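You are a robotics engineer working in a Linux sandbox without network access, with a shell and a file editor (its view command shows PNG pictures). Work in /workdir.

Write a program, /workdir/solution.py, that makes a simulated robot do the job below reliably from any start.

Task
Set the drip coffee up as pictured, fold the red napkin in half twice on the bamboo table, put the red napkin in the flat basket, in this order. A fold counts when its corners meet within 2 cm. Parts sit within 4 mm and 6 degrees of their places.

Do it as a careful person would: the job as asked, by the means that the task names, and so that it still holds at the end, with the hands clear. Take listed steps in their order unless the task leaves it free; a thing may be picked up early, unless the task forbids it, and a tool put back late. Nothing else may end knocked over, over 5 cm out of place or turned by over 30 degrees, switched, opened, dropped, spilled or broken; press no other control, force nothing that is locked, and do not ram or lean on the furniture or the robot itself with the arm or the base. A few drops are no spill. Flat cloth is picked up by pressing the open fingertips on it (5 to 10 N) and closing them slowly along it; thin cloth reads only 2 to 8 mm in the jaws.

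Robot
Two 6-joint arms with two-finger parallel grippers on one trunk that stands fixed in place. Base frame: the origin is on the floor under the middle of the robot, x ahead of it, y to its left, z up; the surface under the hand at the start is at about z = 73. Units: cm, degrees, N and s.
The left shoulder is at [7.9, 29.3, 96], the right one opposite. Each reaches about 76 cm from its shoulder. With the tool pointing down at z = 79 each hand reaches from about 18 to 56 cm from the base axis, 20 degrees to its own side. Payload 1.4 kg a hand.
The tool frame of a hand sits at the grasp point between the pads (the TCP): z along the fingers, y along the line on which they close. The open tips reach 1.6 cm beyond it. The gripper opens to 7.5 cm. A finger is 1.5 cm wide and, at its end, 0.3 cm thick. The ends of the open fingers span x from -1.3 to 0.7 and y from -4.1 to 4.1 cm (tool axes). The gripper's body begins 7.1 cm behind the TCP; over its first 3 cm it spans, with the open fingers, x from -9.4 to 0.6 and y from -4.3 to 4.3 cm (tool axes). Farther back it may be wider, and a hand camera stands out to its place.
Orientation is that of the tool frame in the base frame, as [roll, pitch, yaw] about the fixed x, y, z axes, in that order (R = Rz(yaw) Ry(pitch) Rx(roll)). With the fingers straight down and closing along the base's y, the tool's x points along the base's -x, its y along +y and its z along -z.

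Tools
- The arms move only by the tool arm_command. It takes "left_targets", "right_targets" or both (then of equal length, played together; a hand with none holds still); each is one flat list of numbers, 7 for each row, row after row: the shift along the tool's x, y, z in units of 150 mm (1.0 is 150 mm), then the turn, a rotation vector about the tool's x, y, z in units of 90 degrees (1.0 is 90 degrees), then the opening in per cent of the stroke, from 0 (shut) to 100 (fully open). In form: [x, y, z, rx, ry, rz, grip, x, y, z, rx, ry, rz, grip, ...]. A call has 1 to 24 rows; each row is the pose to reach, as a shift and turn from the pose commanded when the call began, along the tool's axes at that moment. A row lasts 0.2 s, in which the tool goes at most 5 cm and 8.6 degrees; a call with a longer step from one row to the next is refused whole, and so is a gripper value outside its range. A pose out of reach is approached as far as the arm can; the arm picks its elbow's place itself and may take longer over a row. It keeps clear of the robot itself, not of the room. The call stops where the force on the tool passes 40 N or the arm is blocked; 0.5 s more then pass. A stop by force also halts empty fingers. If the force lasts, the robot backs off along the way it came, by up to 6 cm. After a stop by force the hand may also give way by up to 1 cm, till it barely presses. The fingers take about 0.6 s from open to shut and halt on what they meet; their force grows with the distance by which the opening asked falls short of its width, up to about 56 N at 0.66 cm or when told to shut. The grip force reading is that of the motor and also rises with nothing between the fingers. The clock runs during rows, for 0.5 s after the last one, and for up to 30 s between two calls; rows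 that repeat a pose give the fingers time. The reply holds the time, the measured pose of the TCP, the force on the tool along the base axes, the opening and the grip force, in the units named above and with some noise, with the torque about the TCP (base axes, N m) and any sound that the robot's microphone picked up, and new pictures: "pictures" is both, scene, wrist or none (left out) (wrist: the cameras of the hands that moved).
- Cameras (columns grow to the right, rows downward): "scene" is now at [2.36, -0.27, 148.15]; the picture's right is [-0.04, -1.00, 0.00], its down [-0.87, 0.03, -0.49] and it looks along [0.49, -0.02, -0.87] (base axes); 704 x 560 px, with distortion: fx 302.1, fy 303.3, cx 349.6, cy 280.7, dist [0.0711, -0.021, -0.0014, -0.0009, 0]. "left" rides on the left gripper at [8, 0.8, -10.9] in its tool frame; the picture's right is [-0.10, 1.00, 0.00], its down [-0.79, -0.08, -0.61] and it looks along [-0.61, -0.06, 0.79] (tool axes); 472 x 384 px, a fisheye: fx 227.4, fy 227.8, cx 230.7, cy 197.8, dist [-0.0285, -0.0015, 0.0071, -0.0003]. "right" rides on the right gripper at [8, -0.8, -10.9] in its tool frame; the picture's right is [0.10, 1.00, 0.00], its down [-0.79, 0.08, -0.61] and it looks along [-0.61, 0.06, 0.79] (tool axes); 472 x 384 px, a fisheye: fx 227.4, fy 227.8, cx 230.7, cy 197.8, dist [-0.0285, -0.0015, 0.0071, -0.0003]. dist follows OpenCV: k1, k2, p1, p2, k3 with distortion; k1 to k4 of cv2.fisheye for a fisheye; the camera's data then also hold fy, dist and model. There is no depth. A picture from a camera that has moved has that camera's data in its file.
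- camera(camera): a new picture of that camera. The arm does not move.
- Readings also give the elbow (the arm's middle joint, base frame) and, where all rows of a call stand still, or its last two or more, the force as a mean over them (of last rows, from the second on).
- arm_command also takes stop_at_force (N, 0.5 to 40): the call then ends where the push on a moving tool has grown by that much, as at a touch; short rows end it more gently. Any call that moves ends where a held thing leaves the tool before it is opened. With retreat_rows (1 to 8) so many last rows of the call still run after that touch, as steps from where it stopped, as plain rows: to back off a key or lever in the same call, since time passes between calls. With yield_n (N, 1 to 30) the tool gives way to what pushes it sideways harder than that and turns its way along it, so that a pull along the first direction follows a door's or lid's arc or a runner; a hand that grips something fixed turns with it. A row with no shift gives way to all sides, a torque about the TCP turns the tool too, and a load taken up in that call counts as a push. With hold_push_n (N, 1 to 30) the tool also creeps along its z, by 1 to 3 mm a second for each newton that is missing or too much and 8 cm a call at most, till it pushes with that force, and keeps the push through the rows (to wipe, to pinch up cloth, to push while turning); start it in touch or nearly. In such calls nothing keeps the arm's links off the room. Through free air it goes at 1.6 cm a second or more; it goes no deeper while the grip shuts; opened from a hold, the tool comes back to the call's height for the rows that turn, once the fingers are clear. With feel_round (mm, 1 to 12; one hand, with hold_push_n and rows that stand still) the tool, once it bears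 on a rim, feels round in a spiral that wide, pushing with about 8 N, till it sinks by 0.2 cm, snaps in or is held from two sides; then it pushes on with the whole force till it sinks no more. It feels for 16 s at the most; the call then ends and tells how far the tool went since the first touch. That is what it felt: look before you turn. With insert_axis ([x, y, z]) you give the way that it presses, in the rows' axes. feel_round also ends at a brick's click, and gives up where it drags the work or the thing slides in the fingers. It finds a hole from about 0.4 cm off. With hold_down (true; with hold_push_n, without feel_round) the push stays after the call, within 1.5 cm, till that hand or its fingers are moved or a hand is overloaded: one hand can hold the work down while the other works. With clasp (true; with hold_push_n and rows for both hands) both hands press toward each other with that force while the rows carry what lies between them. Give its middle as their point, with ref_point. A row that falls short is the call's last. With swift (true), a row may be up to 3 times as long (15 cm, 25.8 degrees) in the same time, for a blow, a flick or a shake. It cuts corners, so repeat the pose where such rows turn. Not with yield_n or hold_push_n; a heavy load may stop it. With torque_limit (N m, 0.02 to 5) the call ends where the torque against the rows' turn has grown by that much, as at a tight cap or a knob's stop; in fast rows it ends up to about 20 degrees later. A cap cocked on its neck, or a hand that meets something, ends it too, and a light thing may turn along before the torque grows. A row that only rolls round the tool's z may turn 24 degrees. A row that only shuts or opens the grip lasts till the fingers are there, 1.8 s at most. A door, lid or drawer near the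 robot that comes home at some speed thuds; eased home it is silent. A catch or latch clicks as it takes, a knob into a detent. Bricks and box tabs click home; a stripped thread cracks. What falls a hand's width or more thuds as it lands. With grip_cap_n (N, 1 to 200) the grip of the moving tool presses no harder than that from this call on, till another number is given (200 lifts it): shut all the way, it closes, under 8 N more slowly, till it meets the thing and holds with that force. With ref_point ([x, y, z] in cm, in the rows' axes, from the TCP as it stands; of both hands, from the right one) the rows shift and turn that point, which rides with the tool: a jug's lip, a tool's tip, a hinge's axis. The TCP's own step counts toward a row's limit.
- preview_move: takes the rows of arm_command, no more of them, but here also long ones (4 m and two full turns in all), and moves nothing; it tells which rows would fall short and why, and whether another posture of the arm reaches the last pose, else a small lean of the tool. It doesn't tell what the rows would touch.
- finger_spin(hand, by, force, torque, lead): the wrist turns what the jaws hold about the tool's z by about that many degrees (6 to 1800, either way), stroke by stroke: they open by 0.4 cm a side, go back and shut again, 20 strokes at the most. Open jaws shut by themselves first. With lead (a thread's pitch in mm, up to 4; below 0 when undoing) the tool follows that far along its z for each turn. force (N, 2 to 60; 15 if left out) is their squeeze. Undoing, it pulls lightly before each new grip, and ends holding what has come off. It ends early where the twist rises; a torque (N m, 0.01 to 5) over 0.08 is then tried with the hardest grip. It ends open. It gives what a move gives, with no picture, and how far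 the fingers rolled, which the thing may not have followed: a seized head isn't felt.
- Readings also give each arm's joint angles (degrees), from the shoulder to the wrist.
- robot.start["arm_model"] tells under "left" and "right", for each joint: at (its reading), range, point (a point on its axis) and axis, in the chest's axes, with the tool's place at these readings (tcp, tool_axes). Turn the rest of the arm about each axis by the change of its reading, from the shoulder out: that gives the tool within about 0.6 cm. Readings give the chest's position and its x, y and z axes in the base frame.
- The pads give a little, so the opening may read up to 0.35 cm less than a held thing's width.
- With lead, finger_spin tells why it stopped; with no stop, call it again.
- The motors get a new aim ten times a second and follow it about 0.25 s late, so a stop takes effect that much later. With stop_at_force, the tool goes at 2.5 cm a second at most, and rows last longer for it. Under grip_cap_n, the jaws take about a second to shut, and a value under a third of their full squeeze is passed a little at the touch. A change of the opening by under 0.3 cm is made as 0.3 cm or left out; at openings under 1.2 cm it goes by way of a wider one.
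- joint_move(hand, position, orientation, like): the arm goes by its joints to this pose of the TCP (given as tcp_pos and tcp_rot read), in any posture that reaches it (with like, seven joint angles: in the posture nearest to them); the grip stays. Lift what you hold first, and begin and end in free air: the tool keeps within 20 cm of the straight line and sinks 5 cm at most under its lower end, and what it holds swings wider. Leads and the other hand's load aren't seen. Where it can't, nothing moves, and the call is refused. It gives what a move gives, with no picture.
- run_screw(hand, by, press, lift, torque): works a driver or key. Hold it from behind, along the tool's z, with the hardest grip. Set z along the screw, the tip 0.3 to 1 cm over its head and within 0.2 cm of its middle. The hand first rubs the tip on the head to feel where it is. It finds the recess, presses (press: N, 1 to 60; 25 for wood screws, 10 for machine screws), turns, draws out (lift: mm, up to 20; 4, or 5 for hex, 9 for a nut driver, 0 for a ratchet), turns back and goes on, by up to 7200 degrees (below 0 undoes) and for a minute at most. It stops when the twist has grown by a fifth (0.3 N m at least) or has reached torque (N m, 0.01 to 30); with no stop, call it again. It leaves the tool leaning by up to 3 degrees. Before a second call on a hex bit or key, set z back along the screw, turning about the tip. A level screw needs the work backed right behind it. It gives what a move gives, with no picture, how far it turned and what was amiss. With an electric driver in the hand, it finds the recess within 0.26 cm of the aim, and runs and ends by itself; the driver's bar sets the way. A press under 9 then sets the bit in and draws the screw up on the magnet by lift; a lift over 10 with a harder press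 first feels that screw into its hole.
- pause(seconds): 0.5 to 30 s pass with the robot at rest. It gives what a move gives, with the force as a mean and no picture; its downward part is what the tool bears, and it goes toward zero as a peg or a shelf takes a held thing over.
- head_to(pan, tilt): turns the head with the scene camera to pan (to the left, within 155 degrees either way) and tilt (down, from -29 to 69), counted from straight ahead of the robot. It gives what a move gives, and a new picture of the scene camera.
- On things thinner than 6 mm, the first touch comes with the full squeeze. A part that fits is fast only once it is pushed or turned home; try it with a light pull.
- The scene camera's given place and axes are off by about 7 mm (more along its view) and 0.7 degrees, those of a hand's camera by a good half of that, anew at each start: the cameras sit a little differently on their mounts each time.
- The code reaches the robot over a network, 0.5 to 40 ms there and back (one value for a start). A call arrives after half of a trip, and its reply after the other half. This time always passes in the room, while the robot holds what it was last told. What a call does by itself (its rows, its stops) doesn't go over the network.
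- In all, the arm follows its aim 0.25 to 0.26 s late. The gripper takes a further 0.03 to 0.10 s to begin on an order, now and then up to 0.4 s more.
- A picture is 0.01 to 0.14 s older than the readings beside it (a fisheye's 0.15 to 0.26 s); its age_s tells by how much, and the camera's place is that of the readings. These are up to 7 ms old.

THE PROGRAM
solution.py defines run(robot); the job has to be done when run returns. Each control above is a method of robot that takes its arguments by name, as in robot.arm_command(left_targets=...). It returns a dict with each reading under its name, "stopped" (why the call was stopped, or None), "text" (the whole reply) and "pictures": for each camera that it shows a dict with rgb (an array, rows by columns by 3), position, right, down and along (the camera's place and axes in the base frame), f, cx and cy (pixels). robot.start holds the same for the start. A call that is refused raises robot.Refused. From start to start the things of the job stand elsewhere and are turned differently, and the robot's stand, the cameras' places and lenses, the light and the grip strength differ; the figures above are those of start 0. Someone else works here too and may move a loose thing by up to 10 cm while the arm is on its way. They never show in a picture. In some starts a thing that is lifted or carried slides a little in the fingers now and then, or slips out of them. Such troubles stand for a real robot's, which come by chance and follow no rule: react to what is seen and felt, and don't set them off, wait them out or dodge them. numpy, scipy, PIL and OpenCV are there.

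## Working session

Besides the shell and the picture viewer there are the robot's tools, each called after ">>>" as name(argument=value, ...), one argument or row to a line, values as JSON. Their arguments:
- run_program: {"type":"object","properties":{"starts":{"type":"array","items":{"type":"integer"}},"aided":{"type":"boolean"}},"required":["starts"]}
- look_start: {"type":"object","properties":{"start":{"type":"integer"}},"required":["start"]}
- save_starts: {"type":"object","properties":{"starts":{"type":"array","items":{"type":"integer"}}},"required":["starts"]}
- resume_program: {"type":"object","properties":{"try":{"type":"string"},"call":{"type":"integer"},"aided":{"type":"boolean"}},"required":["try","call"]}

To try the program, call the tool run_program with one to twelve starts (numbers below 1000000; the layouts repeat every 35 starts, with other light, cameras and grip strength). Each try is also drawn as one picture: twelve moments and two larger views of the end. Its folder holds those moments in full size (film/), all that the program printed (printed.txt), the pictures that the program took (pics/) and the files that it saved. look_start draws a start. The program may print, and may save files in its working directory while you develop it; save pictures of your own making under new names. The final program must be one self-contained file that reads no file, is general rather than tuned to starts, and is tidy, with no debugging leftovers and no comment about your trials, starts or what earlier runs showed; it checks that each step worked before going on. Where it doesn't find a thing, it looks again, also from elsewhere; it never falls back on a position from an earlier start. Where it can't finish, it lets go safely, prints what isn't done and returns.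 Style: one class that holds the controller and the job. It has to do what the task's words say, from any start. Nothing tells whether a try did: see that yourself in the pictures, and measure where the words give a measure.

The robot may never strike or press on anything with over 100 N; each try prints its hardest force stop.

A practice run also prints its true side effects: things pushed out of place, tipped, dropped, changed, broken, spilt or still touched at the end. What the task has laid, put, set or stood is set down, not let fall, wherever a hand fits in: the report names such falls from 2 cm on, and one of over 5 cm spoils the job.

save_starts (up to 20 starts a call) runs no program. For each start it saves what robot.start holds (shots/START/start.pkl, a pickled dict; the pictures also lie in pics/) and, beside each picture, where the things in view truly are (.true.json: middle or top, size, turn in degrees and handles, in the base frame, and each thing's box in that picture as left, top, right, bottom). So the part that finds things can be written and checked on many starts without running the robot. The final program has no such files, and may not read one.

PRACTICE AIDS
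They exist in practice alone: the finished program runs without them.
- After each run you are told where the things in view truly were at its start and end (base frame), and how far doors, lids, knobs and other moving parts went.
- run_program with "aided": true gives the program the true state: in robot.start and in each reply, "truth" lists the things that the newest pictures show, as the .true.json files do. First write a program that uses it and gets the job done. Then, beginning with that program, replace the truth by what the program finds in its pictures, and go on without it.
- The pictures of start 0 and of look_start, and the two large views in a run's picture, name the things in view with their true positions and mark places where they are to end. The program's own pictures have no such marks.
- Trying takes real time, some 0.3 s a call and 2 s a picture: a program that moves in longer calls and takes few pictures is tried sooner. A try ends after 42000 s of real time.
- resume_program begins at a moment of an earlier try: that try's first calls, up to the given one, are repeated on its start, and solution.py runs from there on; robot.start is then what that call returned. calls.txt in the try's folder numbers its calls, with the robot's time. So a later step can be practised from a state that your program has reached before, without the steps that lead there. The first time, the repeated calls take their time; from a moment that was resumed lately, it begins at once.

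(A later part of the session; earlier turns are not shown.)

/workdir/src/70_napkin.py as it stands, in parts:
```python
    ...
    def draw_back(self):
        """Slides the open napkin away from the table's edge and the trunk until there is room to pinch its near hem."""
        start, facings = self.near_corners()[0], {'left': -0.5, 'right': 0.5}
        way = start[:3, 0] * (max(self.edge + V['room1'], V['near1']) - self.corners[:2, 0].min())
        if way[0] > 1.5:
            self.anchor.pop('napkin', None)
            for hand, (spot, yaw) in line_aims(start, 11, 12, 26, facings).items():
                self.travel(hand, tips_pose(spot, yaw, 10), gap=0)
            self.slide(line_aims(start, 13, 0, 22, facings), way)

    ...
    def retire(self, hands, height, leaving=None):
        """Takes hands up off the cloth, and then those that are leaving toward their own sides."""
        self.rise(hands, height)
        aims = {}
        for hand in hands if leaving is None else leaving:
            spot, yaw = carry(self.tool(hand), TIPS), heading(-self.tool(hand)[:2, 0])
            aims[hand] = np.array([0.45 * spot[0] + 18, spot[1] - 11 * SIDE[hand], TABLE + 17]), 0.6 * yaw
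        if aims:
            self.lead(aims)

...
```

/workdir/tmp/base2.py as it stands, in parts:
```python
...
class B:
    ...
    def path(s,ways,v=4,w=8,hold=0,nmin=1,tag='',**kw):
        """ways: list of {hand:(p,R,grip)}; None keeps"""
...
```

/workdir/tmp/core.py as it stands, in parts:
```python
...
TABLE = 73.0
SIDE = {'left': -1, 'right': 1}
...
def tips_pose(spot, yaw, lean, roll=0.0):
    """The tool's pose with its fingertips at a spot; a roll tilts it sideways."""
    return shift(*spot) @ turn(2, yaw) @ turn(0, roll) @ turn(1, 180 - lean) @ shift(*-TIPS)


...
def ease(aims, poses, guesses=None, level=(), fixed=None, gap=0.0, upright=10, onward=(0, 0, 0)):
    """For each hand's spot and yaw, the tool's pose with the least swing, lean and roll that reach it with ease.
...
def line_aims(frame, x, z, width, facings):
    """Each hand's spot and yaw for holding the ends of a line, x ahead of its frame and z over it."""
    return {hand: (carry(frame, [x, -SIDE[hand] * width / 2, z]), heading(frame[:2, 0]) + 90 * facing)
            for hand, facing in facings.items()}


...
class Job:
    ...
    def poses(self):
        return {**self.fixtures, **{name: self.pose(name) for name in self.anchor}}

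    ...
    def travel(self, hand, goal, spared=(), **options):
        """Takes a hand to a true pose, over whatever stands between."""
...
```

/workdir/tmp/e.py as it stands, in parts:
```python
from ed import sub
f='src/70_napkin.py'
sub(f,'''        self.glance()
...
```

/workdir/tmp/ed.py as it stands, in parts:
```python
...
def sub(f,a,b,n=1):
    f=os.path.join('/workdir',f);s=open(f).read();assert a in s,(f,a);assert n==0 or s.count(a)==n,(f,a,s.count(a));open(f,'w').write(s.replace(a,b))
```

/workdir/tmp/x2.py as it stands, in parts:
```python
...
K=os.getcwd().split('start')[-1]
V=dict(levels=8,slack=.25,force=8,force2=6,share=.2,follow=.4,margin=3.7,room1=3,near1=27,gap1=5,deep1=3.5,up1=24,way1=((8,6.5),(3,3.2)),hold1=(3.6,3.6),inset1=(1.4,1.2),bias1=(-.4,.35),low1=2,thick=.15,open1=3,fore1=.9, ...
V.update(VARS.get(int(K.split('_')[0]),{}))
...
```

```bash
cd /workdir && cat src/50_class.py tmp/mock.py
```

```text
# ---------------------------------------------------------------- the controller and the job

# The filter's blocks of six numbers, each with its mean and standard deviation at the start. A joint's
# error is an offset, a sag under its load, a lag behind its last motion, and a play that any move renews.
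ARM_ERRORS = {'offset': ([0] * 6, [1.5, 1.5, 1.5, 2, 2, 3]),
              'sag': ([0, 0.03, 0.1, 0.8, 0.8, 0], [0, 0.12, 0.25, 0.7, 0.7, 0.2]),
              'lag': ([0.12, 0.03, 0.03, 0, 0.05, 0.05], [0.06, 0.05, 0.06, 0.06, 0.07, 0.05]),
              'play': ([0] * 6, [0.07, 0.08, 0.1, 0.2, 0.25, 0.15]),
              'mount': ([0] * 6, [0.25, 0.25, 0.45, 0.4, 0.4, 0.4])}
BLOCKS = {'scene': ([0] * 6, [0.7, 0.7, 1.0, 0.7, 0.7, 0.7]), 'glance': ([0] * 6, [0.08] * 6),
          **{(hand, kind): prior for hand in SIDE for kind, prior in ARM_ERRORS.items()},
          **{name: ([0] * 6, [0] * 6) for name in (*RINGS, 'napkin')}}
SLOT = {key: slice(6 * i, 6 * i + 6) for i, key in enumerate(BLOCKS)}
# The share of a thing's edges that a picture has to show for it to count as seen.
SEEN = {'server': 0.47, 'phin': 0.5, 'lid': 0.55, 'tea': 0.5, 'press': 0.5, 'pot': 0.45, 'tumbler': 0.4,
        'basket': 0.45, 'napkin': 0.55}
# The score that a search's find has to reach.
FOUND = {'server': 0.5, 'phin': 0.35, 'lid': 0.45, 'tea': 0.18, 'press': 0.38, 'pot': 0.25, 'tumbler': 0.24, 'basket': 0.38}


class Job:
    """A step that can't be done raises RuntimeError; the job then lets go, looks again and tries anew."""

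    def __init__(self, robot):
        self.robot, self.reading = robot, robot.start
        self.x = np.concatenate([mean for mean, _ in BLOCKS.values()]).astype(float)
        self.spread = np.diag(np.concatenate([sigma for _, sigma in BLOCKS.values()]) ** 2)
        self.anchor, self.holder, self.fixtures, self.missed = {}, {}, {'table': shift(z=TABLE)}, set(FOUND)
        self.aim = {hand: self.read(hand) for hand in SIDE}
        self.gap = {hand: self.reading[hand + '_finger_gap'] for hand in SIDE}
        self.q = {hand: joints(hand, self.read(hand)) for hand in SIDE}
        self.loads = {hand: joint_loads(hand, self.q[hand]) for hand in SIDE}
        self.sense = {hand: np.zeros(6) for hand in SIDE}
        self.mount = {hand: invert(self.read(hand)) @ camera_pose(robot.start['pictures'][hand]) for hand in SIDE}
        self.pictures, self.placed, self.adrift, self.tilts = {}, [], set(), {}
        self.cloth = self.corners = self.edge = self.origin = None

    # ------------------------------------------------------------ the belief

    def read(self, hand):
        roll, pitch, yaw = self.reading[hand + '_tcp_rot']
        return shift(*self.reading[hand + '_tcp_pos']) @ turn(2, yaw) @ turn(1, pitch) @ turn(0, roll)

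    def joint_errors(self, hand, x, loads):
        offset, sag, lag, play = (x[SLOT[hand, kind]] for kind in ('offset', 'sag', 'lag', 'play'))
        return offset + sag * loads - lag * self.sense[hand] + play

    def tool(self, hand, x=None):
        """Where the hand truly is."""
        x = self.x if x is None else x
        return links(hand, self.q[hand] + self.joint_errors(hand, x, self.loads[hand]))[-1]

    def tools(self):
        return {hand: self.tool(hand) for hand in SIDE}

    def reading_for(self, hand, pose):
        """What the hand reads when it truly is at pose."""
        q = joints(hand, pose)
        return links(hand, q - self.joint_errors(hand, self.x, joint_loads(hand, q)))[-1]

    def eye(self, camera, x=None):
        x = self.x if x is None else x
        if camera == 'scene':
            return self.pictures['scene']['pose'] @ twist(x[SLOT['scene']] + x[SLOT['glance']])
        return self.tool(camera, x) @ self.mount[camera] @ twist(x[SLOT[camera, 'mount']])

    def pose(self, name, x=None):
        x = self.x if x is None else x
        local = self.anchor[name] @ twist(x[SLOT[name]])
        return self.tool(self.holder[name], x) @ local if self.holder.get(name) else local

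    def poses(self):
        return {**self.fixtures, **{name: self.pose(name) for name in self.anchor}}

    def columns(self, *owners):
        """The filter's entries that belong to these things, hands or cameras."""
        owners += ('glance',) * ('scene' in owners) + tuple(self.holder.get(owner) for owner in owners)
        return [i for key, slot in SLOT.items() if (key if isinstance(key, str) else key[0]) in owners
                for i in range(slot.start, slot.stop)]

    def learn(self, miss, *owners):
        """Updates the filter with the knowledge that miss(x) is a standard normal error."""
        prior = self.x
        for _ in range(3):
            value, slope = derive(miss, self.x, self.columns(*owners))
            gain = np.linalg.solve(slope @ self.spread @ slope.T + np.eye(len(value)), slope @ self.spread).T
            before, self.x = self.x, prior - gain @ (value - slope @ (self.x - prior))
            if abs(self.x - before).max() < 0.3:
                break
        rest = np.eye(len(prior)) - gain @ slope
        self.spread = rest @ self.spread @ rest.T + gain @ gain.T

    def forget(self, key, kept, sigma):
        """Keeps only a share of what is known of a block, and adds new doubt."""
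        slot, kept = SLOT[key], np.broadcast_to(kept, 6)
        self.x[slot] *= kept
        self.spread[slot] *= kept[:, None]
        self.spread[:, slot] *= kept
        self.spread[slot, slot] += np.diag(np.square(sigma))

    def put(self, name, pose, sigma):
        self.anchor[name], self.holder[name] = pose, None
        self.forget(name, 0, sigma)

    def loosen(self, name, slide, angle):
        """Allows for a thing's having moved: over its support, or between the pads."""
        if self.holder[name]:
            lever = invert(self.anchor[name]) @ shift(*PAD)
            slope = derive(lambda v: untwist(lever @ twist(v) @ invert(lever)), np.zeros(6), range(6))[1]
            slope *= [slide, 0.005, slide, angle / 10, angle, angle / 10]
            self.spread[SLOT[name], SLOT[name]] += slope @ slope.T
        elif self.pose(name)[2, 3] > TABLE + 0.6:
            self.forget(name, 1, [slide / 2, slide / 2, slide / 2, angle, angle, 0])
        else:
            self.forget(name, 1, [slide, slide, 0, 0, 0, angle])

    def hand_over(self, name, holder):
        """Lets a thing ride with a hand from now on, or with none."""
        def local(x):
            return (invert(self.tool(holder, x)) if holder else np.eye(4)) @ self.pose(name, x)

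        anchor, change = local(self.x), np.eye(len(self.x))
        change[SLOT[name]] = derive(lambda x: untwist(invert(anchor) @ local(x)), self.x, self.columns(name, holder))[1]
        self.spread = change @ self.spread @ change.T
        self.x[SLOT[name]] = 0
        self.anchor[name], self.holder[name] = anchor, holder

    def note(self, reply):
        self.reading = reply
        for hand in SIDE:
            q = joints(hand, self.read(hand))
            moved, self.q[hand] = q - self.q[hand], q
            if abs(moved).max() > 0.12:
                self.loads[hand] = joint_loads(hand, q)
                self.sense[hand] = np.clip(self.sense[hand] + moved / 0.2, -1, 1)
                kept = np.exp(-abs(moved) / 1.0 - 0.1)
                self.forget((hand, 'play'), kept, np.sqrt(1 - kept ** 2) * ARM_ERRORS['play'][1])
                self.forget((hand, 'offset'), 1, np.full(6, 0.015 * np.sqrt(abs(moved).max())))
                for name in (name for name, holder in self.holder.items() if holder == hand):
                    self.loosen(name, 0.02 + 0.003 * abs(moved).max(), 0.2 + 0.03 * abs(moved).max())

    # ------------------------------------------------------------ looking

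    def develop(self, camera, picture):
        picture = self.pictures[camera] = dict(picture, planes=colour_planes(picture['rgb']))
        if camera == 'scene':
            picture.update(pose=camera_pose(picture), clear=np.ones(picture['planes'].shape[:2], np.float32))
            self.forget('glance', 0, BLOCKS['glance'][1])
        else:
            tool = invert(self.eye(camera)) @ self.tool(camera)
            picture['clear'] = hand_mask(picture, tool, self.reading[camera + '_finger_gap'])
        picture['tint'] = table_tint(picture)
        return picture

    def register(self, picture, relative, edges_at, enough, *owners):
        """Fits edges whose pose in the camera's frame is relative(x), and learns from them if enough are found."""
        guess = relative(self.x)
        slope = derive(lambda x: untwist(invert(guess) @ relative(x)), self.x, self.columns(*owners))[1]
        pose, share, evidence = fit_edges(picture, guess, slope @ self.spread @ slope.T, edges_at)
        if share >= enough:
            self.learn(lambda x: evidence[0] @ untwist(invert(pose) @ relative(x)) - evidence[1], *owners)
        return share >= enough

    def see_fingers(self, hand, picture):
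        """Learns from the fingers' outline how the camera sits on the hand."""
        picture = dict(picture, planes=colour_planes(picture['rgb']), clear=np.ones(picture['rgb'].shape[:2], 'f4'))
        edges = finger_edges(self.reading[hand + '_finger_gap'])
        return self.register(picture, lambda x: invert(self.mount[hand] @ twist(x[SLOT[hand, 'mount']])),
                             lambda _: edges, 0.6, hand)

    def see(self, camera, name):
        """Looks for a thing in a camera's last picture: True if seen, False if it isn't there, None if unsure."""
        picture, eye, poses = self.pictures[camera], self.eye(camera), self.poses()

        def edges_at(pose):
            edges = unhidden_edges(name, {**poses, name: eye @ pose}, eye[:3, 3])
            if len(edges) == 0:
                return edges
            return edges[sample(picture['clear'], project(picture, carry(pose, edges[:, :3]))) > 0.9]

        def relative(x):
            return invert(self.eye(camera, x)) @ self.pose(name, x)

        guess = relative(self.x)
        shown, whole = len(edges_at(guess)), len(thing_edges(name, invert(guess)[:3, 3]))
        if shown < max(10, 0.3 * whole):
            return None
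        if self.register(picture, relative, edges_at, SEEN[name], camera, name):
            return True
        if name in self.placed or self.sunk(name) or shown < 0.6 * whole and not self.holder[name]:
            return None
        spread = self.spread.copy()
        self.loosen(name, 0.8, 6)
        if self.register(picture, relative, edges_at, SEEN[name] + 0.1, camera, name):
            return True
        self.spread = spread
        return False

    def observe(self, camera, picture):
        """Updates the belief from a picture."""
        self.develop(camera, picture)
        for name in SEEN:
            seen = self.see(camera, name) if name in self.anchor else None
            if seen is not None:
                self.missed = self.missed - {name} if seen else self.missed | {name}

    def search(self, camera, strictness=1.0):
        """Searches the table in a camera's last picture for the missed things; tells whether all are found."""
        for name in FOUND:
            if name not in self.missed or self.holder.get(name):
                continue
            others = {other: self.pose(other) for other in self.anchor.keys() - self.missed - set(self.placed)}
            for score, pose in find_on_table(self.pictures[camera], self.eye(camera), name):
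                middle = np.append(carry(pose, [0, 0, 0.6]), 1.0)
                if score > FOUND[name] * strictness and middle[0] > (self.edge or 0) - 3 and all(
                        distance(middle, *other) > 0 for other in others.items() if other[0] in FOUND):
                    self.put(name, pose, [1, 1, 0.02, 0.1, 0.1, 3])
                    if self.see(camera, name) or strictness == 1:
                        self.missed.discard(name)
                        break
            for part in self.placed if name == 'server' else []:
                self.put(part, seat(part, self.poses()), [0.5, 0.5, 0.1, 1.5, 1.5, 0])
        return not self.missed & {name for name in FOUND if not self.holder.get(name)}

    def survey(self):
        """Parks the hands and finds what is not where it was thought to be: with the scene camera, then with a hand's."""
        for pan, tilt, aside in ((-6, 58, 0), (-14, 62, 5), (4, 54, 8)):
            for hand in sorted(SIDE, key=lambda hand: self.read(hand)[0, 3]):
                self.park(hand, aside)
            self.note(self.robot.head_to(pan=pan, tilt=tilt))
            self.observe('scene', self.reading['pictures']['scene'])
            if self.search('scene'):
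                return
        for x, y in [] if self.load('right') else itertools.product((28, 42), (-35, -18, 0)):
            self.travel('right', tool_pose([x, y, 96], heading(outward('right', [x, y]))), look=True)
            if self.search('right', 0.7):
                return
        raise RuntimeError('not found: ' + ', '.join(sorted(self.missed)))

    # ------------------------------------------------------------ moving

    def play(self, rows, look=False, **options):
        """Sends rows of (commanded pose, opening in cm) for one or both hands; tells whether all of them ran."""
        count = len(next(iter(rows.values())))
        for first in range(0, count, 24):
            targets = {}
            for hand, line in rows.items():
                back = invert(self.aim[hand])
                targets[hand + '_targets'] = [
                    float(value) for pose, gap in line[first:first + 24]
                    for value in (*untwist(back @ pose) / np.repeat([15, 90], 3), np.clip(100 * gap / STROKE, 0, 100))]
            last = first + 24 >= count
            self.note(self.robot.arm_command(pictures='wrist' if look and last else 'none', **targets, **options))
            cut = self.reading['stopped'] or 'out of reach' in self.reading['text']
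            for hand, line in rows.items():
                self.aim[hand], self.gap[hand] = line[first:first + 24][-1]
                if cut or 'hold_push_n' in options:
                    self.aim[hand] = self.read(hand)
                    self.adrift.add(hand)
            for name, holder in self.holder.items():
                if holder and self.gap[holder] == 0 and not self.holds(holder, GRIPS[name][0]):
                    self.hand_over(name, None)
                    self.put(name, shift(*self.pose(name)[:2, 3], TABLE), [2, 2, 0.02, 0.1, 0.1, 3])
                    self.missed.add(name)
                    raise RuntimeError(f'the {name} slipped out of the fingers')
            if cut:
                return False
        for hand in rows if look else []:
            self.observe(hand, self.reading['pictures'][hand])
        return True

    def settle(self, hand):
        """Makes the commanded pose known again after a call that left it unknown. For free air only."""
        if hand in self.adrift:
            self.aim[hand] = self.read(hand)
            with contextlib.suppress(self.robot.Refused):
                self.note(self.robot.joint_move(hand=hand, position=self.reading[hand + '_tcp_pos'],
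                                                orientation=self.reading[hand + '_tcp_rot'],
                                                like=self.reading[hand + '_joint angles']))
                self.adrift.discard(hand)

    def glide(self, ways, gap=None, speed=3.0, look=False, rest=0, **options):
        """Moves hands together through commanded poses, easing into and out of each."""
        rows = {hand: [] for hand in ways}
        for leg in range(len(next(iter(ways.values())))):
            ends = {hand: ([self.aim[hand]] + way)[leg:leg + 2] for hand, way in ways.items()}
            if all(abs(a - b).max() < 1e-3 for a, b in ends.values()):
                continue
            cruise = max(steps_between(a, b, speed, 2.7 * speed) for a, b in ends.values())
            pace = np.minimum(1, (np.minimum(np.arange(cruise + 2), np.arange(cruise + 2)[::-1]) + 1) / 3)
            pace = pace if cruise > 1 else np.ones(1)
            for hand, (a, b) in ends.items():
                rows[hand] += [blend(a, b, share) for share in np.cumsum(pace) / pace.sum()]
        for hand, line in rows.items():
            line += [ways[hand][-1]] * max(rest, 2 * look, len(line) == 0)
        return self.play({hand: [(pose, self.gap[hand] if gap is None else gap) for pose in line]
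                          for hand, line in rows.items()}, look, **options)

    def go(self, hand, *poses, **options):
        """Moves a hand through true poses."""
        return self.glide({hand: [self.reading_for(hand, pose) for pose in poses]}, **options)

    def nudge(self, hand, pose, wiggle=0.0, **options):
        """Corrects a hand by what it lacks of a true pose nearby, so that friction is made up for.

        The command never lies more than a light push under the hand. A wiggle circles round it on the way.
        """
        wanted = self.reading_for(hand, pose)
        lead = untwist(invert(wanted) @ self.aim[hand] @ invert(self.tool(hand)) @ pose)
        lead *= np.repeat([min(1, 1.0 / (norm(lead[:3]) + 1e-9)), min(1, 1.0 / (norm(lead[3:]) + 1e-9))], 3)
        aim = wanted @ twist(lead)
        aim[2, 3] = max(aim[2, 3], self.read(hand)[2, 3] - 1.1)
        if wiggle:
            phases = np.linspace(0, np.pi, 22)
            way = [shift(*wiggle * np.sin(a) ** 0.5 * turn(2, np.degrees(6 * a))[:2, 0]) @ aim for a in phases[:-1]]
            return self.play({hand: [(pose, self.gap[hand]) for pose in way + [aim] * 3]}, **options)
        return self.glide({hand: [aim]}, **{'speed': 0.7, **options})

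    def load(self, hand):
        for name, holder in self.holder.items():
            if holder == hand:
                return name, invert(self.tool(hand)) @ self.pose(name)
        return None

    def travel(self, hand, goal, spared=(), **options):
        """Takes a hand to a true pose, over whatever stands between."""
        gap = max(self.reading[hand + '_finger_gap'], options.get('gap') or 0)
        way, _ = plan_route(hand, self.tools(), goal, gap, self.poses(), spared, self.load(hand))
        if hand in self.adrift or options.get('gap', STROKE) < gap - 0.1:
            self.go(hand, way.pop(0))
            self.settle(hand)
        if not self.go(hand, *way, **options):
            raise RuntimeError('the arm did not get to where it was sent')

    def park(self, hand, aside=0):
        """Takes a hand out of the scene camera's way; what it holds stays upright."""
        goal = tool_pose([22 - aside / 2, -(41 + aside) * SIDE[hand], 100], -20 * SIDE[hand])
        if self.load(hand):
            lean = np.degrees(np.arccos(-self.tool(hand)[2, 2]))
            goal = tool_pose([28, -(50 + aside) * SIDE[hand], 93], -40 * SIDE[hand], lean)
        if norm((self.tool(hand) - goal)[:3, 3]) > 3.5:
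            self.travel(hand, goal)

    def fingers(self, hand, gap, rows=3, **options):
        line = [(self.aim[hand], value) for value in np.linspace(self.reading[hand + '_finger_gap'], gap, rows + 1)[1:]]
        return self.play({hand: line + line[-1:] * 2}, **options)
# kinematic dry run of the napkin steps on layouts: worst joint leeway, hand-hand room, clearance
import sys,traceback
from plan2 import *
import core,re
src=open('/workdir/tmp/x2.py').read();V=eval(re.search(r'^V=(.*)$',src,re.M)[1]);core.V=V
def rpy(T):
    R=T[:3,:3];return [np.degrees(np.arctan2(R[2,1],R[2,2])),np.degrees(-np.arcsin(R[2,0])),np.degrees(np.arctan2(R[1,0],R[0,0]))]
class Fake:
    Refused=KeyError
    def __init__(s,P):
        s.P=P;s.T={h:tool_pose([22,-41*SIDE[h],100],-20*SIDE[h]) for h in SIDE};s.g={h:7.5 for h in SIDE};s.t=0;s.w={};s.start=s.rep();s.n=0
    def rep(s):
        r={'stopped':None,'text':'','clock':s.t,'pictures':{h:dict(position=[0,0,0],right=[1,0,0],down=[0,1,0],along=[0,0,1]) for h in (*SIDE,'scene')}}
        for h in SIDE: r.update({h+'_tcp_pos':s.T[h][:3,3],h+'_tcp_rot':rpy(s.T[h]),h+'_finger_gap':max(s.g[h],.2),h+'_joint angles':[0]*7,h+'_force':[0,0,0],h+'_moment':[0,0,0]})
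        return r
    def arm_command(s,left_targets=None,right_targets=None,**o):
        R={h:np.reshape(t,(-1,7)) for h,t in (('left',left_targets),('right',right_targets)) if t};T0=dict(s.T);s.n+=1
        w='>'.join(f.name for f in traceback.extract_stack() if f.name in Job.__dict__ and f.name not in('play','glide','go'))
        for i in range(len(next(iter(R.values())))):
            s.t+=.2
            for h,r in R.items():
                T=T0[h]@twist(r[i,:6]*np.repeat([15,90],3));d=untwist(invert(s.T[h])@T)
                if 'hold_push_n' not in o: assert norm(d[:3])<5 and norm(d[3:])<8.6,(w,d)
                if 'hold_push_n' in o: T=T@shift(z=max(carry(T,TIPS)[2]-73.1,0)/-T[2,2])
                s.T[h]=T;s.g[h]=r[i,6]*.075
                if V.get('vv') and h=='right' and 'second_fold>re' in w: print(w,carry(T,TIPS),np.array(rpy(T)),'%.1f %.1f'%(clearance([T],s.g[h],s.P,('table','basket')),room_between(s.T)),min(s.P,key=lambda n:clearance([T],s.g[h],{n:s.P[n]})))
                m=s.w.setdefault(w.split('>')[0],{})
                for k,v in ((h[0]+'lee',leeway(h,T)),(h[0]+'clr',clearance([T],s.g[h],s.P,('table','basket'))),('room',room_between(s.T))):
                    if v<m.get(k,(99,))[0]: m[k]=(v,w.split('>',1)[-1])
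        return s.rep()
    def joint_move(s,**k): return s.rep()
    def head_to(s,**k): return s.rep()
class M(Job):
    def P(s,*a): pass
    def observe(s,*a): return set(FOUND)
    def spot_corner(s,h,f,*a): return np.zeros(3)
    spot_edges=spot_corner
    def lever(s,*a): return 0
    def find_napkin(s,yaw=0):
        s.survey();s.k=getattr(s,'k',-1)+1
        if s.k in(1,2):
            F=s.last[0];B=carry(F,[7,15,0])[0]-max(V['far'],s.edge+18)
            C=carry(F,[[0,15,0],[0,-15,0],[15,-15,0],[15,15,0]] if s.k==1 else [[0,15-B,0],[0,-B,0],[15,-B,0],[15,15-B,0]])
            s.corners=cloth_corners(C,yaw)[0]
        return np.array([15,15])
    def draw_back(s): Job.draw_back(s);s.last=strip_site(s.poses(),s.edge,s.corners[:,1].max()),0
    def fit_open_napkin(s): s.put('napkin',flat_frame(s.corners.mean(0),0),[0]*6)
    def say(s,t,hands): s.note_=getattr(s,'note_','')+' '+t+str([s.tilts[h].round() for h in hands]).replace(' ','').replace('.','')
    def pressed(s,f,*a): s.say('p',f);s.at=carry(s.tool(list(f)[0]),TIPS)
    def touch(s,aims,*a): Job.touch(s,aims,*a);s.say('t',aims)
    def open_toward(s,hands,*a):
        s.say('',hands);Job.open_toward(s,hands,*a)
        if s.k>=2: s.corners=s.corners+(carry(s.tool(list(hands)[0]),TIPS)-s.at)*[1,1,0]
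def dry(k,steps=('first_fold','second_fold','stow'),v=False):
    P,C,edge=world(k);f=Fake(P);j=M(f);j.x[:]=0;j.missed=set();j.corners=C;j.edge=edge
    for n in FOUND: j.put(n,P[n],[0]*6)
    j.fixtures['card']=P['card'];out=''
    for st in steps:
        try: j.find_napkin(10*(st=='stow'));getattr(j,V.get(st,st))()
        except Exception: traceback.print_exc();break
        st=V.get(st,st);out+=' | '+st[:3]+' '+' '.join('%s %.1f %s'%(k,*x) for k,x in f.w.get(st,{}).items() if x[0]<(2 if 'lee' in k else .3))
        if v and st[0]=='f': out+=' at %s th%.0f'%(j.last[0][:2,3],heading(j.last[0][:2,1]))
    print(k,'t%.0f n%d'%(f.t,f.n),out,j.note_.replace('array','').replace('(','').replace(')',''),flush=True)
if __name__=='__main__':
    for a in sys.argv[1:]:
        if '=' in a: exec('V[%r]=%s'%tuple(a.split('=',1)))
        elif a.endswith('.py'): exec(open(a).read())
        else: dry(int(a),v=True)
```

```bash
cd /workdir && cat src/40_plan.py src/60_coffee.py tmp/sm.py
```

```text
# ---------------------------------------------------------------- room to move

# The coffee in the card's order: each part's support, its height on it, and how deep it dips in.
STACKING = {'tumbler': ('server', BOARD, 0.7), 'phin': ('tumbler', 7.25, 0.55), 'press': ('phin', 1.95, 4.15),
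            'lid': ('phin', 5.4, 0.7), 'pot': ('server', BOARD, 0.7), 'tea': ('server', BOARD, 0.7)}
# How each part is held: its width in the jaws and the height of the fingertips on it.
GRIPS = {'tumbler': (5.5, 5.2), 'phin': (5.4, 3.5), 'press': (1.2, 2.7), 'lid': (1.45, 1.8),
         'pot': (4.1, 2.3), 'tea': (4.6, 2.3)}
PAD = np.array([-0.35, 0, 0.9])
TIPS = np.array([0.2, 0, TIP])
GRIP_FORCE = 35
LEANS = range(10, 57, 4)
# Flat things as rounded boxes: corner radius, bottom, top and half the straight lengths.
SLABS = {'server': [(2.07, 0, RING_TOP, 6.4, 4.7)], 'basket': [(1.5, 0, 2.4, 8.5, 8.5)],
         'napkin': [(0.1, 0, 0.1, 15, 15)], 'card': [(0.1, 0, 31, 5, 28)], 'table': [(0.1, -30, 0, 200, 200)]}
CARD = shift(8.3) @ turn(1, 28) @ shift(5)  # it leans back, close behind the server
HAND_BALLS = np.array([[x, y, -8.2, 1.3] for x in (-0.6, -4.4, -6.4, -8.4) for y in (-3.9, -2, 0, 2, 3.9)]
                      + [[-4.4, 0, z, 3.3] for z in (-12, -17, -22)]
                      + [[8.7, 0.8, -12.2, 2.3], [8.7, -0.8, -12.2, 2.3], [5, 0, -13, 1.3], [2, 0, -13, 1.3]])
FINGER_BALLS = np.array([[0.7 - r - share * (2 - 2 * r + 0.86 * (TIP - z)), r, z, r] for share in (0, 0.5, 1)
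                         for z, r in ((1.4, 0.2), (0, 0.3), (-1.5, 0.45), (-3, 0.75), (-4.5, 1.1), (-6, 1.3))])


def opening(width):
    return min(width + 2.2, STROKE)


def seat(name, poses):
    support, height, _ = STACKING[name]
    return poses[support] @ shift(*SEATS.get(name, (0, 0))[:2], height)


def supports(name):
    return {STACKING[name][0]} | supports(STACKING[name][0]) if name in STACKING else set()


def grip_pose(name, foot, yaw, lean):
    """The tool's pose for holding a part that stands upright at foot."""
    pose = tool_pose([0, 0, 0], yaw, lean)
    axis, lowest = carry(pose, PAD), carry(pose, [0.5, 0, TIP])
    return shift(*(foot - [axis[0], axis[1], lowest[2] - GRIPS[name][1]])) @ pose


def tips_pose(spot, yaw, lean, roll=0.0):
    """The tool's pose with its fingertips at a spot; a roll tilts it sideways."""
    return shift(*spot) @ turn(2, yaw) @ turn(0, roll) @ turn(1, 180 - lean) @ shift(*-TIPS)


def distance(balls, name, pose):
    """The least distance of balls (x, y, z, radius in the last axis) from a thing."""
    points = carry(invert(pose), balls[..., :3])
    least = np.inf
    for radius, bottom, top, *straight in BODIES.get(name) or SLABS[name]:
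        out = norm(np.maximum(abs(points[..., :2]) - (straight or 0), 0), axis=-1) - radius
        up = np.maximum(points[..., 2] - top, bottom - points[..., 2])
        gap = np.hypot(np.maximum(out, 0), np.maximum(up, 0)) + np.minimum(np.maximum(out, up), 0)
        least = min(least, (gap - balls[..., 3]).min())
    return least


def clearance(tools, gap, poses, spared=(), load=None):
    """The least distance of the hand from the things, over the given tool poses.

    load is a held part's name and pose in the tool. It and the fingers' ends may touch the spared things.
    """
    fingers = np.vstack([(FINGER_BALLS + [0, gap / 2, 0, 0]) * [1, side, 1, 1] for side in (1, -1)])
    ends, body = fingers[fingers[:, 2] > -2], np.vstack([fingers[fingers[:, 2] <= -2], HAND_BALLS])
    if load:
        rim = [[r * np.cos(a), r * np.sin(a), z] for r, bottom, top in BODIES[load[0]] for z in (bottom, top)
               for a in np.arange(10) * np.pi / 5]
        ends = np.vstack([ends, np.column_stack([carry(load[1], rim), np.zeros(len(rim))])])
    balls = np.vstack([body, ends])
    balls = np.array([np.column_stack([carry(tool, balls[:, :3]), balls[:, 3]]) for tool in tools])
    return min(distance(balls[:, :len(body)] if name in spared else balls, name, pose)
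               for name, pose in poses.items() if not (load and name == load[0]))


def outward(hand, point):
    """The level direction from a shoulder to a point."""
    way = np.array([point[0] - 6, point[1] + 30 * SIDE[hand], 0])
    return way / norm(way)


def best_yaw(hand, name, foot, lean, poses, spared, rise):
    """The merit and the yaw of the best way to come down on a part's place by rise."""
    options = [(-np.inf, 0.0)]
    for swing in range(-90, 91, 10):
        yaw = heading(outward(hand, foot)) + swing
        tools = [shift(z=z) @ grip_pose(name, foot, yaw, lean) for z in (0, rise / 2, rise)]
        slack = min(leeway(hand, tools[0]), leeway(hand, tools[2]))
        if slack > 2:
            room = clearance(tools, opening(GRIPS[name][0]), poses, spared)
            merit = min(room, 1.2) * 2 + min(room, 3) * 0.3 + min(slack, 10) / 8 - abs(swing) / 150
            options.append((merit - 10 * (room < 0.4), yaw))
    return max(options)


def plan_part(name, poses, foot, leans=LEANS):
    """The best merit, hand, lean, and yaws for taking a part and setting it at foot; the merit is over 0 if it can be done."""
    others = {other: pose for other, pose in poses.items() if other != name}
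    plans = []
    for hand, lean in itertools.product(SIDE, leans):
        down, yaw_down = best_yaw(hand, name, foot, lean, others, supports(name), STACKING[name][2] + 1)
        if down > -5:
            up, yaw_up = best_yaw(hand, name, poses[name][:3, 3], lean, others, supports(name), 4)
            plans.append((min(up, down) + 0.2 * max(up, down) - abs(lean) / 50, hand, lean, yaw_up, yaw_down))
    return max(plans, default=(-np.inf, None, 0, 0, 0))


def seating_merit(poses):
    """The merit of the hardest place to come down on, when the parts are set up in their order."""
    poses, merits = dict(poses), []
    for name in STACKING:
        del poses[name]
        merits.append(max(best_yaw(hand, name, seat(name, poses)[:3, 3], lean, poses, supports(name), 2)[0]
                          for hand, lean in itertools.product(SIDE, LEANS)))
        poses[name] = seat(name, poses)
    return min(merits)


def free_spots(poses, cloth, edge):
    """Spots on the table within easy reach that keep off the things and the cloth, the roomiest first."""
    spots = np.array(list(itertools.product(np.arange(max(edge + 5, 30), 53, 2), range(-40, 10, 2), [TABLE])))
    rooms = [min(norm(cloth - spot, axis=1).min(), distance(np.append(spot, 5), 'server', poses['server']),
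                 *(distance(np.append(spot, 0), name, pose) for name, pose in poses.items() if name in RINGS)) for spot in spots]
    return [spots[i] for i in np.argsort(rooms)[::-1] if rooms[i] > 4.5]


def plan_aside(name, poses, cloth, edge):
    """A free spot for a part, and the hand, lean and yaws for bringing it there."""
    others = {other: pose for other, pose in poses.items() if other != name}
    for foot in free_spots(others, cloth, edge)[:5]:
        merit, *plan = plan_part(name, poses, foot, range(-22, 57, 8))
        if merit > 0:
            return foot, *plan
    raise RuntimeError(f'there is no room to handle the {name}')


def ring_grip(way, poses):
    """The merit, hand, width and pose in the server's frame of the best grip round a ring for sliding it along way."""
    grips = [(-np.inf,)]
    for (x, y, radius), hand, lean, swing in itertools.product(SEATS.values(), SIDE, range(16, 53, 6), range(-80, 81, 10)):
        foot, width = carry(way[0], [x, y, BOARD + 0.1]), 2 * (radius + RING_WALL)
        grip = invert(way[0]) @ tips_pose(foot, heading(outward(hand, foot)) + swing, lean)
        slack = min(leeway(hand, pose @ grip) for pose in way[::2])
        if slack > 3:
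            room = clearance([pose @ grip for pose in way], opening(width), poses, ['server'])
            grips.append((min(room, 1.2) - 0.7 - 10 * (room < 0.7) + min(slack, 10) / 20 - lean / 200, hand, width, grip))
    return max(grips, key=lambda grip: grip[0])


def plan_slide(poses, cloth, wanted):
    """A short way for the empty server to where its seating merit is over wanted, and a grip for it; or None."""
    outline = np.array([[x, y, 1] for x in np.linspace(-6.4, 6.4, 7) for y in np.linspace(-4.7, 4.7, 4)])
    others, ways = {name: pose for name, pose in poses.items() if name not in ('server', 'table')}, []
    for x, y, angle in itertools.product(range(-8, 1), range(-6, 7, 3), range(-78, 79, 13)):
        way = [shift(x * share, y * share) @ poses['server'] @ turn(2, angle * share) for share in np.linspace(0, 1, 5)]
        balls = np.array([np.column_stack([carry(pose, outline), np.full(len(outline), 2.07)]) for pose in way])
        if all(distance(balls[1:], name, pose) > min(1.0, distance(balls[0], name, pose)) for name, pose in others.items()) \
                and distance(np.column_stack([cloth, np.ones(len(cloth))]), 'server', way[-1]) > 0:
            big, pot, tea = (norm(carry(way[-1], [*ring[:2], 0])[:2] - [6, -30]) for ring in SEATS.values())
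            effort = 0.4 * np.hypot(x, y) + abs(angle) / 15 + 3 * (np.hypot(x, y) > 4.5 or abs(angle) > 30)
            ways.append((max(2 * max(pot + 1, tea - 1) - big, 64) + effort, len(ways), way))
    for _, _, way in sorted(ways)[:6]:
        if seating_merit({**poses, 'server': way[-1]}) > wanted:
            merit, *grip = ring_grip(way, poses)
            if merit > 0:
                return way, *grip
    return None


def steps_between(start, end, stride, angle):
    change = untwist(invert(start) @ end)
    return int(np.ceil(max(norm(change[:3]) / stride, norm(change[3:]) / angle, 1e-6)))


def plan_route(hand, hands, goal, gap, poses, spared=(), load=None):
    """Waypoints that rise, cross and come down, as low as the things allow; and their clearance."""
    def raised(pose, height, back):
        low, out = pose[2, 3], outward(hand, pose[:3, 3])
        pose = shift(*-back * out) @ shift(z=max(height - low, 0)) @ pose
        for _ in range(20):
            q = joints(hand, pose)
            step = (float(body_room(hand, q) < 2.5) - (q[2] < 30)) * out - [0, 0, q[3] > 85 and pose[2, 3] > low + 1]
            if not step.any():
                break
            pose = shift(*step) @ pose
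        return pose

    def apart(tools):
        return min(room_between({**hands, hand: tool}) for tool in tools)

    start = hands[hand]
    wanted = min(2.5, clearance([start, goal], gap, poses, spared, load) - 0.1)
    lowest, routes = max(start[2, 3], goal[2, 3]), []
    for height, (back, aside) in itertools.product(np.arange(lowest, max(lowest + 5, 103), 2), ((0, 0), (5, 0), (10, 0), (0, 10))):
        way = [start, raised(start, height, 0), raised(shift(y=-aside * SIDE[hand]) @ goal, height, back), goal]
        if back or aside:
            way.insert(3, raised(goal, min(height, goal[2, 3] + 4), 0))
        tools = [blend(a, b, share) for a, b in zip(way, way[1:])
                 for share in np.linspace(0, 1, steps_between(a, b, 1.5, 6) + 1)[1:]]
        over = [tool for tool in tools if min(norm((tool - end)[:2, 3]) for end in (start, goal)) > 1.5]
        room = min(clearance(tools, gap, poses, spared, load) - wanted,
                   clearance(over, gap, poses, (), load) - min(wanted, 1.5) if over else 0)
        room += min(0, min(leeway(hand, tool) for tool in tools) - 0.5)
        room += min(0, apart(tools[::2]) - min(2.5, apart([start, goal]) - 0.2))
        routes.append((room, way[1:]))
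        if room >= 0:
            break
    room, way = max(routes, key=lambda route: route[0])
    return way, room + wanted

    # ------------------------------------------------------------ the coffee

    def off_seat(self, name, aside=(0, 0, 0)):
        """A part's distance from its place, or from a spot aside of it, level and in height, and its tilt."""
        miss = invert(shift(*aside) @ seat(name, self.poses())) @ self.pose(name)
        return norm(miss[:2, 3]), miss[2, 3], np.degrees(np.arccos(min(miss[2, 2], 1)))

    def sunk(self, name):
        """Whether the press has dipped into the cup, where little of it shows."""
        if name != 'press' or 'phin' not in self.anchor:
            return False
        level, height, _ = self.off_seat(name)
        return level < 1.5 and height < STACKING[name][2] + 0.8

    def between_pads(self, hand, name, x):
        held = invert(self.tool(hand, x)) @ self.pose(name, x)
        return np.array([carry(held, [0, 0, GRIPS[name][1] + 1])[1] / 0.06, held[1, 2] / np.radians(0.7)])

    def holds(self, hand, width):
        return abs(self.reading[hand + '_finger_gap'] - width) < 0.7

    def withdraw(self, hand, rise, **options):
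        """Draws a hand back from a thing: upward, and along the fingers where they lean."""
        start = self.tool(hand)
        back = -start[:3, 2] * [1, 1, 0]
        self.go(hand, shift(*(back * rise * 0.7)) @ shift(z=rise) @ start, speed=1.5, **options)

    def grasp(self, name, hand, grip, width, above):
        """Comes down on a thing and closes the fingers on it; grip gives the hand's pose from the thing's."""
        def goal(rise=0.0):
            return shift(z=rise) @ grip(self.pose(name))

        self.park('left' if hand == 'right' else 'right')
        planned = self.pose(name)[:3, 3]
        self.travel(hand, goal(above), gap=opening(width), look=True)
        if name in self.missed or norm(self.pose(name)[:3, 3] - planned) > 1.5:
            raise RuntimeError(f'the {name} has been moved')
        self.go(hand, goal(above), goal(0.3), speed=1.5, look=True)
        for _ in range(5):
            if name not in self.missed and (abs(goal() - self.tool(hand))[:3, 3] < [0.2, 0.2, 0.3]).all():
                break
            self.nudge(hand, goal(), look=True)
        if name in self.missed or norm((goal() - self.tool(hand))[:3, 3]) > 0.7:
            raise RuntimeError(f'the {name} is not between the fingers')
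        self.fingers(hand, width + 0.5, 2, grip_cap_n=GRIP_FORCE)
        self.fingers(hand, 0, 1, grip_cap_n=GRIP_FORCE)
        if not self.holds(hand, width):
            raise RuntimeError(f'the fingers missed the {name}')

    def take(self, name, hand, lean, yaw):
        """Grips a part and lifts it a little."""
        width, height = GRIPS[name]
        self.grasp(name, hand, lambda pose: grip_pose(name, pose[:3, 3], yaw, lean), width, HEIGHTS[name] - height + 3)
        self.origin = self.pose(name)[:3, 3], yaw
        self.forget(name, 1, [0.15, 0.15, 0.03, 1.5, 1.5, 0])
        self.learn(lambda x: self.between_pads(hand, name, x), hand, name)
        self.hand_over(name, hand)
        self.go(hand, shift(z=2) @ self.tool(hand), speed=1.0, look=True)

    def holding_at(self, hand, foot, yaw):
        """The hand's pose that has the held part upright at foot."""
        back = invert(self.load(hand)[1])
        return shift(*foot) @ turn(2, yaw + 90 - heading(back[:2, 1])) @ back

    def let_go(self, name, hand, rest):
        """Opens the fingers on a part that should come to rest at the given pose, and looks at it."""
        self.fingers(hand, GRIPS[name][0] + 0.5, 3)
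        self.put(name, rest, [0.12, 0.12, 0.1, 1.5, 1.5, 0])
        self.missed.discard(name)
        self.fingers(hand, min(GRIPS[name][0] + 1.3, STROKE), 2, look=True)
        self.withdraw(hand, HEIGHTS[name] - GRIPS[name][1] + 2, look=True)

    def set_down(self, name, hand, yaw):
        """Brings the held part over its place, lowers it in and lets go.

        The hand's camera tells least how far away the part is, so further tries aim a little nearer and farther.
        """
        depth, aside = STACKING[name][2], np.zeros(3)

        def over(rise):
            return self.holding_at(hand, seat(name, self.poses())[:3, 3] + aside + [0, 0, rise], yaw)

        def step(rise, wiggle=0.0):
            for support in supports(name):
                self.loosen(support, 0.02 + wiggle / 5, 0.15)
            self.nudge(hand, over(rise), wiggle, look=True)
            return self.off_seat(name, aside)[:2]

        self.travel(hand, over(depth + 2), supports(name), speed=2.0, look=True)
        if 'server' in self.missed:
            self.survey()
            self.travel(hand, over(depth + 2), supports(name), speed=2.0, look=True)
        for attempt, farther in enumerate((0, -0.2, 0.2, 0, -0.4, 0.4)):
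            aside = farther * turn(2, yaw)[:3, 0]
            level, height, _ = self.off_seat(name, aside)
            for _ in range(7):
                if level < 0.1 and depth + 0.15 < height < depth + 1.0:
                    break
                level, height = step(max(depth + 0.6, height - 0.7))
            stalls = 0
            while height > (0.5 if name == 'press' else 0.15) and stalls < (1 if height < 0.3 else 3):
                before = height
                level, height = step(max(height - 0.9, -0.2), (0.2 + 0.04 * attempt) * stalls)
                stalls += height > before - 0.12
            if height < max(0.35, depth / 4):
                break
            self.go(hand, shift(z=max(depth + 1 - height, 0.8)) @ self.tool(hand), speed=0.7, look=True)
        else:
            raise RuntimeError(f'the {name} does not go into its place')
        self.let_go(name, hand, seat(name, self.poses()))

    def stand(self, name, hand, foot, yaw):
        """Stands a held part on a free spot."""
        self.travel(hand, self.holding_at(hand, foot + [0, 0, 1.5], yaw), speed=2.0, look=True)
        for _ in range(5):
            if self.pose(name)[2, 3] > foot[2] + 0.15:
                self.nudge(hand, self.holding_at(hand, foot, yaw), look=True)
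        self.let_go(name, hand, shift(*self.pose(name)[:2, 3], foot[2]))

    def set_aside(self, name):
        foot, hand, lean, yaw_up, yaw_down = plan_aside(name, self.poses(), self.cloth, self.edge)
        self.take(name, hand, lean, yaw_up)
        self.stand(name, hand, foot, yaw_down)

    def slide_server(self, way, hand, width, grip):
        """Grips a ring of the empty server and slides it over the table."""
        self.grasp('server', hand, lambda pose: pose @ grip, width, 4)
        self.put('server', way[-1], [0.8, 0.8, 0.02, 0.1, 0.1, 5])
        self.go(hand, *(pose @ grip for pose in way[1:]), speed=0.7)
        self.fingers(hand, opening(width))
        self.withdraw(hand, 4, look=True)
        self.survey()

    def make_room(self):
        """Brings the empty server's rings within easy reach; the part nearest to it may have to give way."""
        for _ in range(3):
            poses = self.poses()
            merit = seating_merit(poses)
            slide = plan_slide(poses, self.cloth, merit + 0.6 if merit > 0 else 2) if merit < 2.8 else None
            if slide:
                self.slide_server(*slide)
            elif merit > 0:
                return
            else:
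                self.set_aside(min(STACKING, key=lambda name: norm((poses[name] - poses['server'])[:3, 3])))
        if seating_merit(self.poses()) < 0:
            raise RuntimeError('the server is out of reach')

    def place(self, name):
        def plan():
            return plan_part(name, self.poses(), seat(name, self.poses())[:3, 3])

        merit, hand, lean, yaw_up, yaw_down = plan()
        if merit < 0:
            self.set_aside(name)
            merit, hand, lean, yaw_up, yaw_down = plan()
        if merit < 0:
            raise RuntimeError(f'there is no room to handle the {name}')
        self.take(name, hand, lean, yaw_up)
        self.set_down(name, hand, yaw_down)
        level, height, tilt = self.off_seat(name)
        if level > 0.3 or abs(height) > 0.35 or tilt > 4 or name in self.missed:
            raise RuntimeError(f'the {name} does not sit in its place')
        self.placed.append(name)
# sm.py RUN [tags]: per start, offsets (along, out, z) in the packet's own frame: 0-3, 1-2, 2-3
from rp import *
for d in sorted(glob.glob('/workdir/runs/'+sys.argv[1]+'*')):
    L=load(d.split('/')[-1]);o=open(d+'/out.txt').read();k=d.split('start')[-1];print(k,o.split('\n')[0][:90],[l[3:50] for l in o.split('\n') if l[:2]=='>>'][:8],o.split('\n')[-4][14:70] if 'Traceback' in o else '')
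    S={};last=None
    for e in L:
        t=e['state']['truth'].get('red napkin');w=e['where'].split('>');w[0]={'draw_into_basket':'stow'}.get(w[0],w[0])
        if not t or t['lies_open']>.9: continue
        if 'survey' in w:
            if last: S[{'first_fold':'F1','second_fold':'F2','stow':'END'}[last]]=e
            last=None
        elif w[0] in('first_fold','second_fold','stow'): last=w[0]
        if 'survey' in w: pass
        elif w[0].startswith('second') and w[-1]=='smooth' and e['cam']=='left': S.setdefault('opn',e)
        elif w[0].startswith('second') and 'smooth' in w and w[-1]=='rise' and e['cam']=='left': S.setdefault('smo',e)
        elif w[0]=='stow' and w[-1]=='rise': S['pin']=e
    for tag,e in S.items():
        if len(sys.argv)>2 and tag not in sys.argv[2:]: continue
        t=e['state']['truth']['red napkin'];C=np.array(t['own_corners']);f=lambda v:'%4.1f,%4.1f,%4.1f'%tuple(v@R)
        a=heading(C[3]-C[2]) if tag=='F1' else heading((C[3]+C[0])/2-t['centre'])-45;R=turn(2,a)[:3,:3]
        print('   %-3s#%d a%3.0f 0-3 %s | 1-2 %s'%(tag,e['i'],a,f(C[0]-C[3]),f(C[1]-C[2])),'' if tag=='F1' else '| 2-3 %s MAX %.1f xy %.1f'%(f(C[2]-C[3]),norm(C[:,None]-C,axis=2).max(),norm(C[:,None,:2]-C[:,:2],axis=2).max()))
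```

```bash
cd /workdir && cat tmp/ed.py && python3 - <<'E'
import sys;sys.path.insert(0,'tmp')
from ed import sub
f='src/70_napkin.py'
sub(f,"""            for hand, (spot, yaw) in line_aims(start, 11, 12, 26, facings).items():
                self.travel(hand, tips_pose(spot, yaw, 10), gap=0)
""","""            for hand, pose in ease(line_aims(start, 11, 12, 26, facings), self.poses())[0].items():
                self.travel(hand, pose, gap=0)
""")
sub(f,"spot[1] - 11 * SIDE[hand], TABLE + 17]","spot[1] - V['aside'] * SIDE[hand], TABLE + 17]")
sub('tmp/x2.py',"V=dict(levels=8,","V=dict(aside=17,levels=8,")
E
./build.sh dbg vars x2 x4; cd tmp; (timeout 560 python3 mock.py x4.py "tests=''" 2 6 7 26 29 & timeout 560 python3 mock.py x4.py "tests=''" 33 0 9 21 31; wait) 2>&1 | cut -c1-330
```

```text
import os
def sub(f,a,b,n=1):
    f=os.path.join('/workdir',f);s=open(f).read();assert a in s,(f,a);assert n==0 or s.count(a)==n,(f,a,s.count(a));open(f,'w').write(s.replace(a,b))
33 t133 n66  | fir  at [43. 10.] th10 | sec  | sto   p[[-0,14,0],[-0,14,0]] [[-13,20,0],[5,8,0]] t[[0,4,0]] p[[0,13,0]] p[[0,13,0]] [[0,31,0]] [[-0,22,0]] t[[0,4,0]]
2 t147 n73  | fir  at [48. 24.] th10 | sec  | sto   t[[0,4,0],[1,23,0]] p[[0,24,0],[0,24,0]] [[-8,30,0],[16,24,0]] t[[12,26,0]] p[[0,13,0]] p[[0,13,0]] [[-1,31,-6]] [[-0,22,0]] t[[0,4,0]]
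0 t135 n66  | fir rlee 1.7 retire>rise at [43. 24.] th10 | sec  | sto   p[[0,21,0],[0,21,0]] [[-7,26,0],[21,18,0]] t[[14,20,0]] p[[0,13,0]] p[[0,13,0]] [[-12,36,-7]] [[0,22,0]] t[[0,4,0]]
6 t133 n66  | fir  at [43. 10.] th10 | sec  | sto   p[[0,14,0],[0,14,0]] [[-13,20,0],[5,8,0]] t[[0,4,0]] p[[0,13,0]] p[[0,13,0]] [[-8,34,-5]] [[-0,22,0]] t[[0,4,0]]
9 t133 n66  | fir  at [53. 13.] th10 | sec  | sto   p[[0,21,0],[0,21,0]] [[-20,38,0],[8,30,0]] t[[-0,10,0]] p[[0,13,0]] p[[0,13,0]] [[0,31,-4]] [[0,22,0]] t[[0,4,0]]
7 t147 n72  | fir  at [41. 10.] th10 | sec  | sto   t[[2,7,0],[-2,7,0]] p[[-0,11,0],[-0,11,0]] [[-13,15,0],[6,2,0]] t[[1,-4,0]] p[[1,12,0]] p[[0,13,0]] [[-27,41,-7]] [[0,22,0]] t[[0,4,0]]
21 t133 n66  | fir  at [48. 15.] th10 | sec  | sto   p[[-0,20,0],[-0,20,0]] [[-8,27,0],[5,19,0]] t[[-0,5,0]] p[[0,13,0]] p[[0,13,0]] [[-0,31,-0]] [[0,22,0]] t[[0,4,0]]
26 t145 n72  | fir  at [43. 11.] th10 | sec  | sto   t[[2,7,-0],[-2,7,0]] p[[-0,16,0],[-0,16,0]] [[-12,19,0],[4,7,0]] t[[0,4,0]] p[[0,13,0]] p[[0,13,0]] [[-12,35,-6]] [[-0,22,0]] t[[0,4,0]]
31 t133 n66  | fir  at [53. 13.] th10 | sec  | sto   p[[0,21,0],[0,21,0]] [[-20,38,0],[8,30,0]] t[[-0,10,0]] p[[0,13,0]] p[[0,13,0]] [[-0,31,-4]] [[0,22,0]] t[[0,4,0]]
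29 t147 n72  | fir room -0.8 retire>lead at [41. 12.] th10 | sec  | sto   t[[2,7,-0],[-2,7,0]] p[[0,10,0],[0,10,0]] [[-0,13,0],[-6,0,0]] t[[1,-4,0]] p[[1,12,0]] p[[0,13,0]] [[-28,42,-11]] [[0,22,0]] t[[0,4,0]]
```

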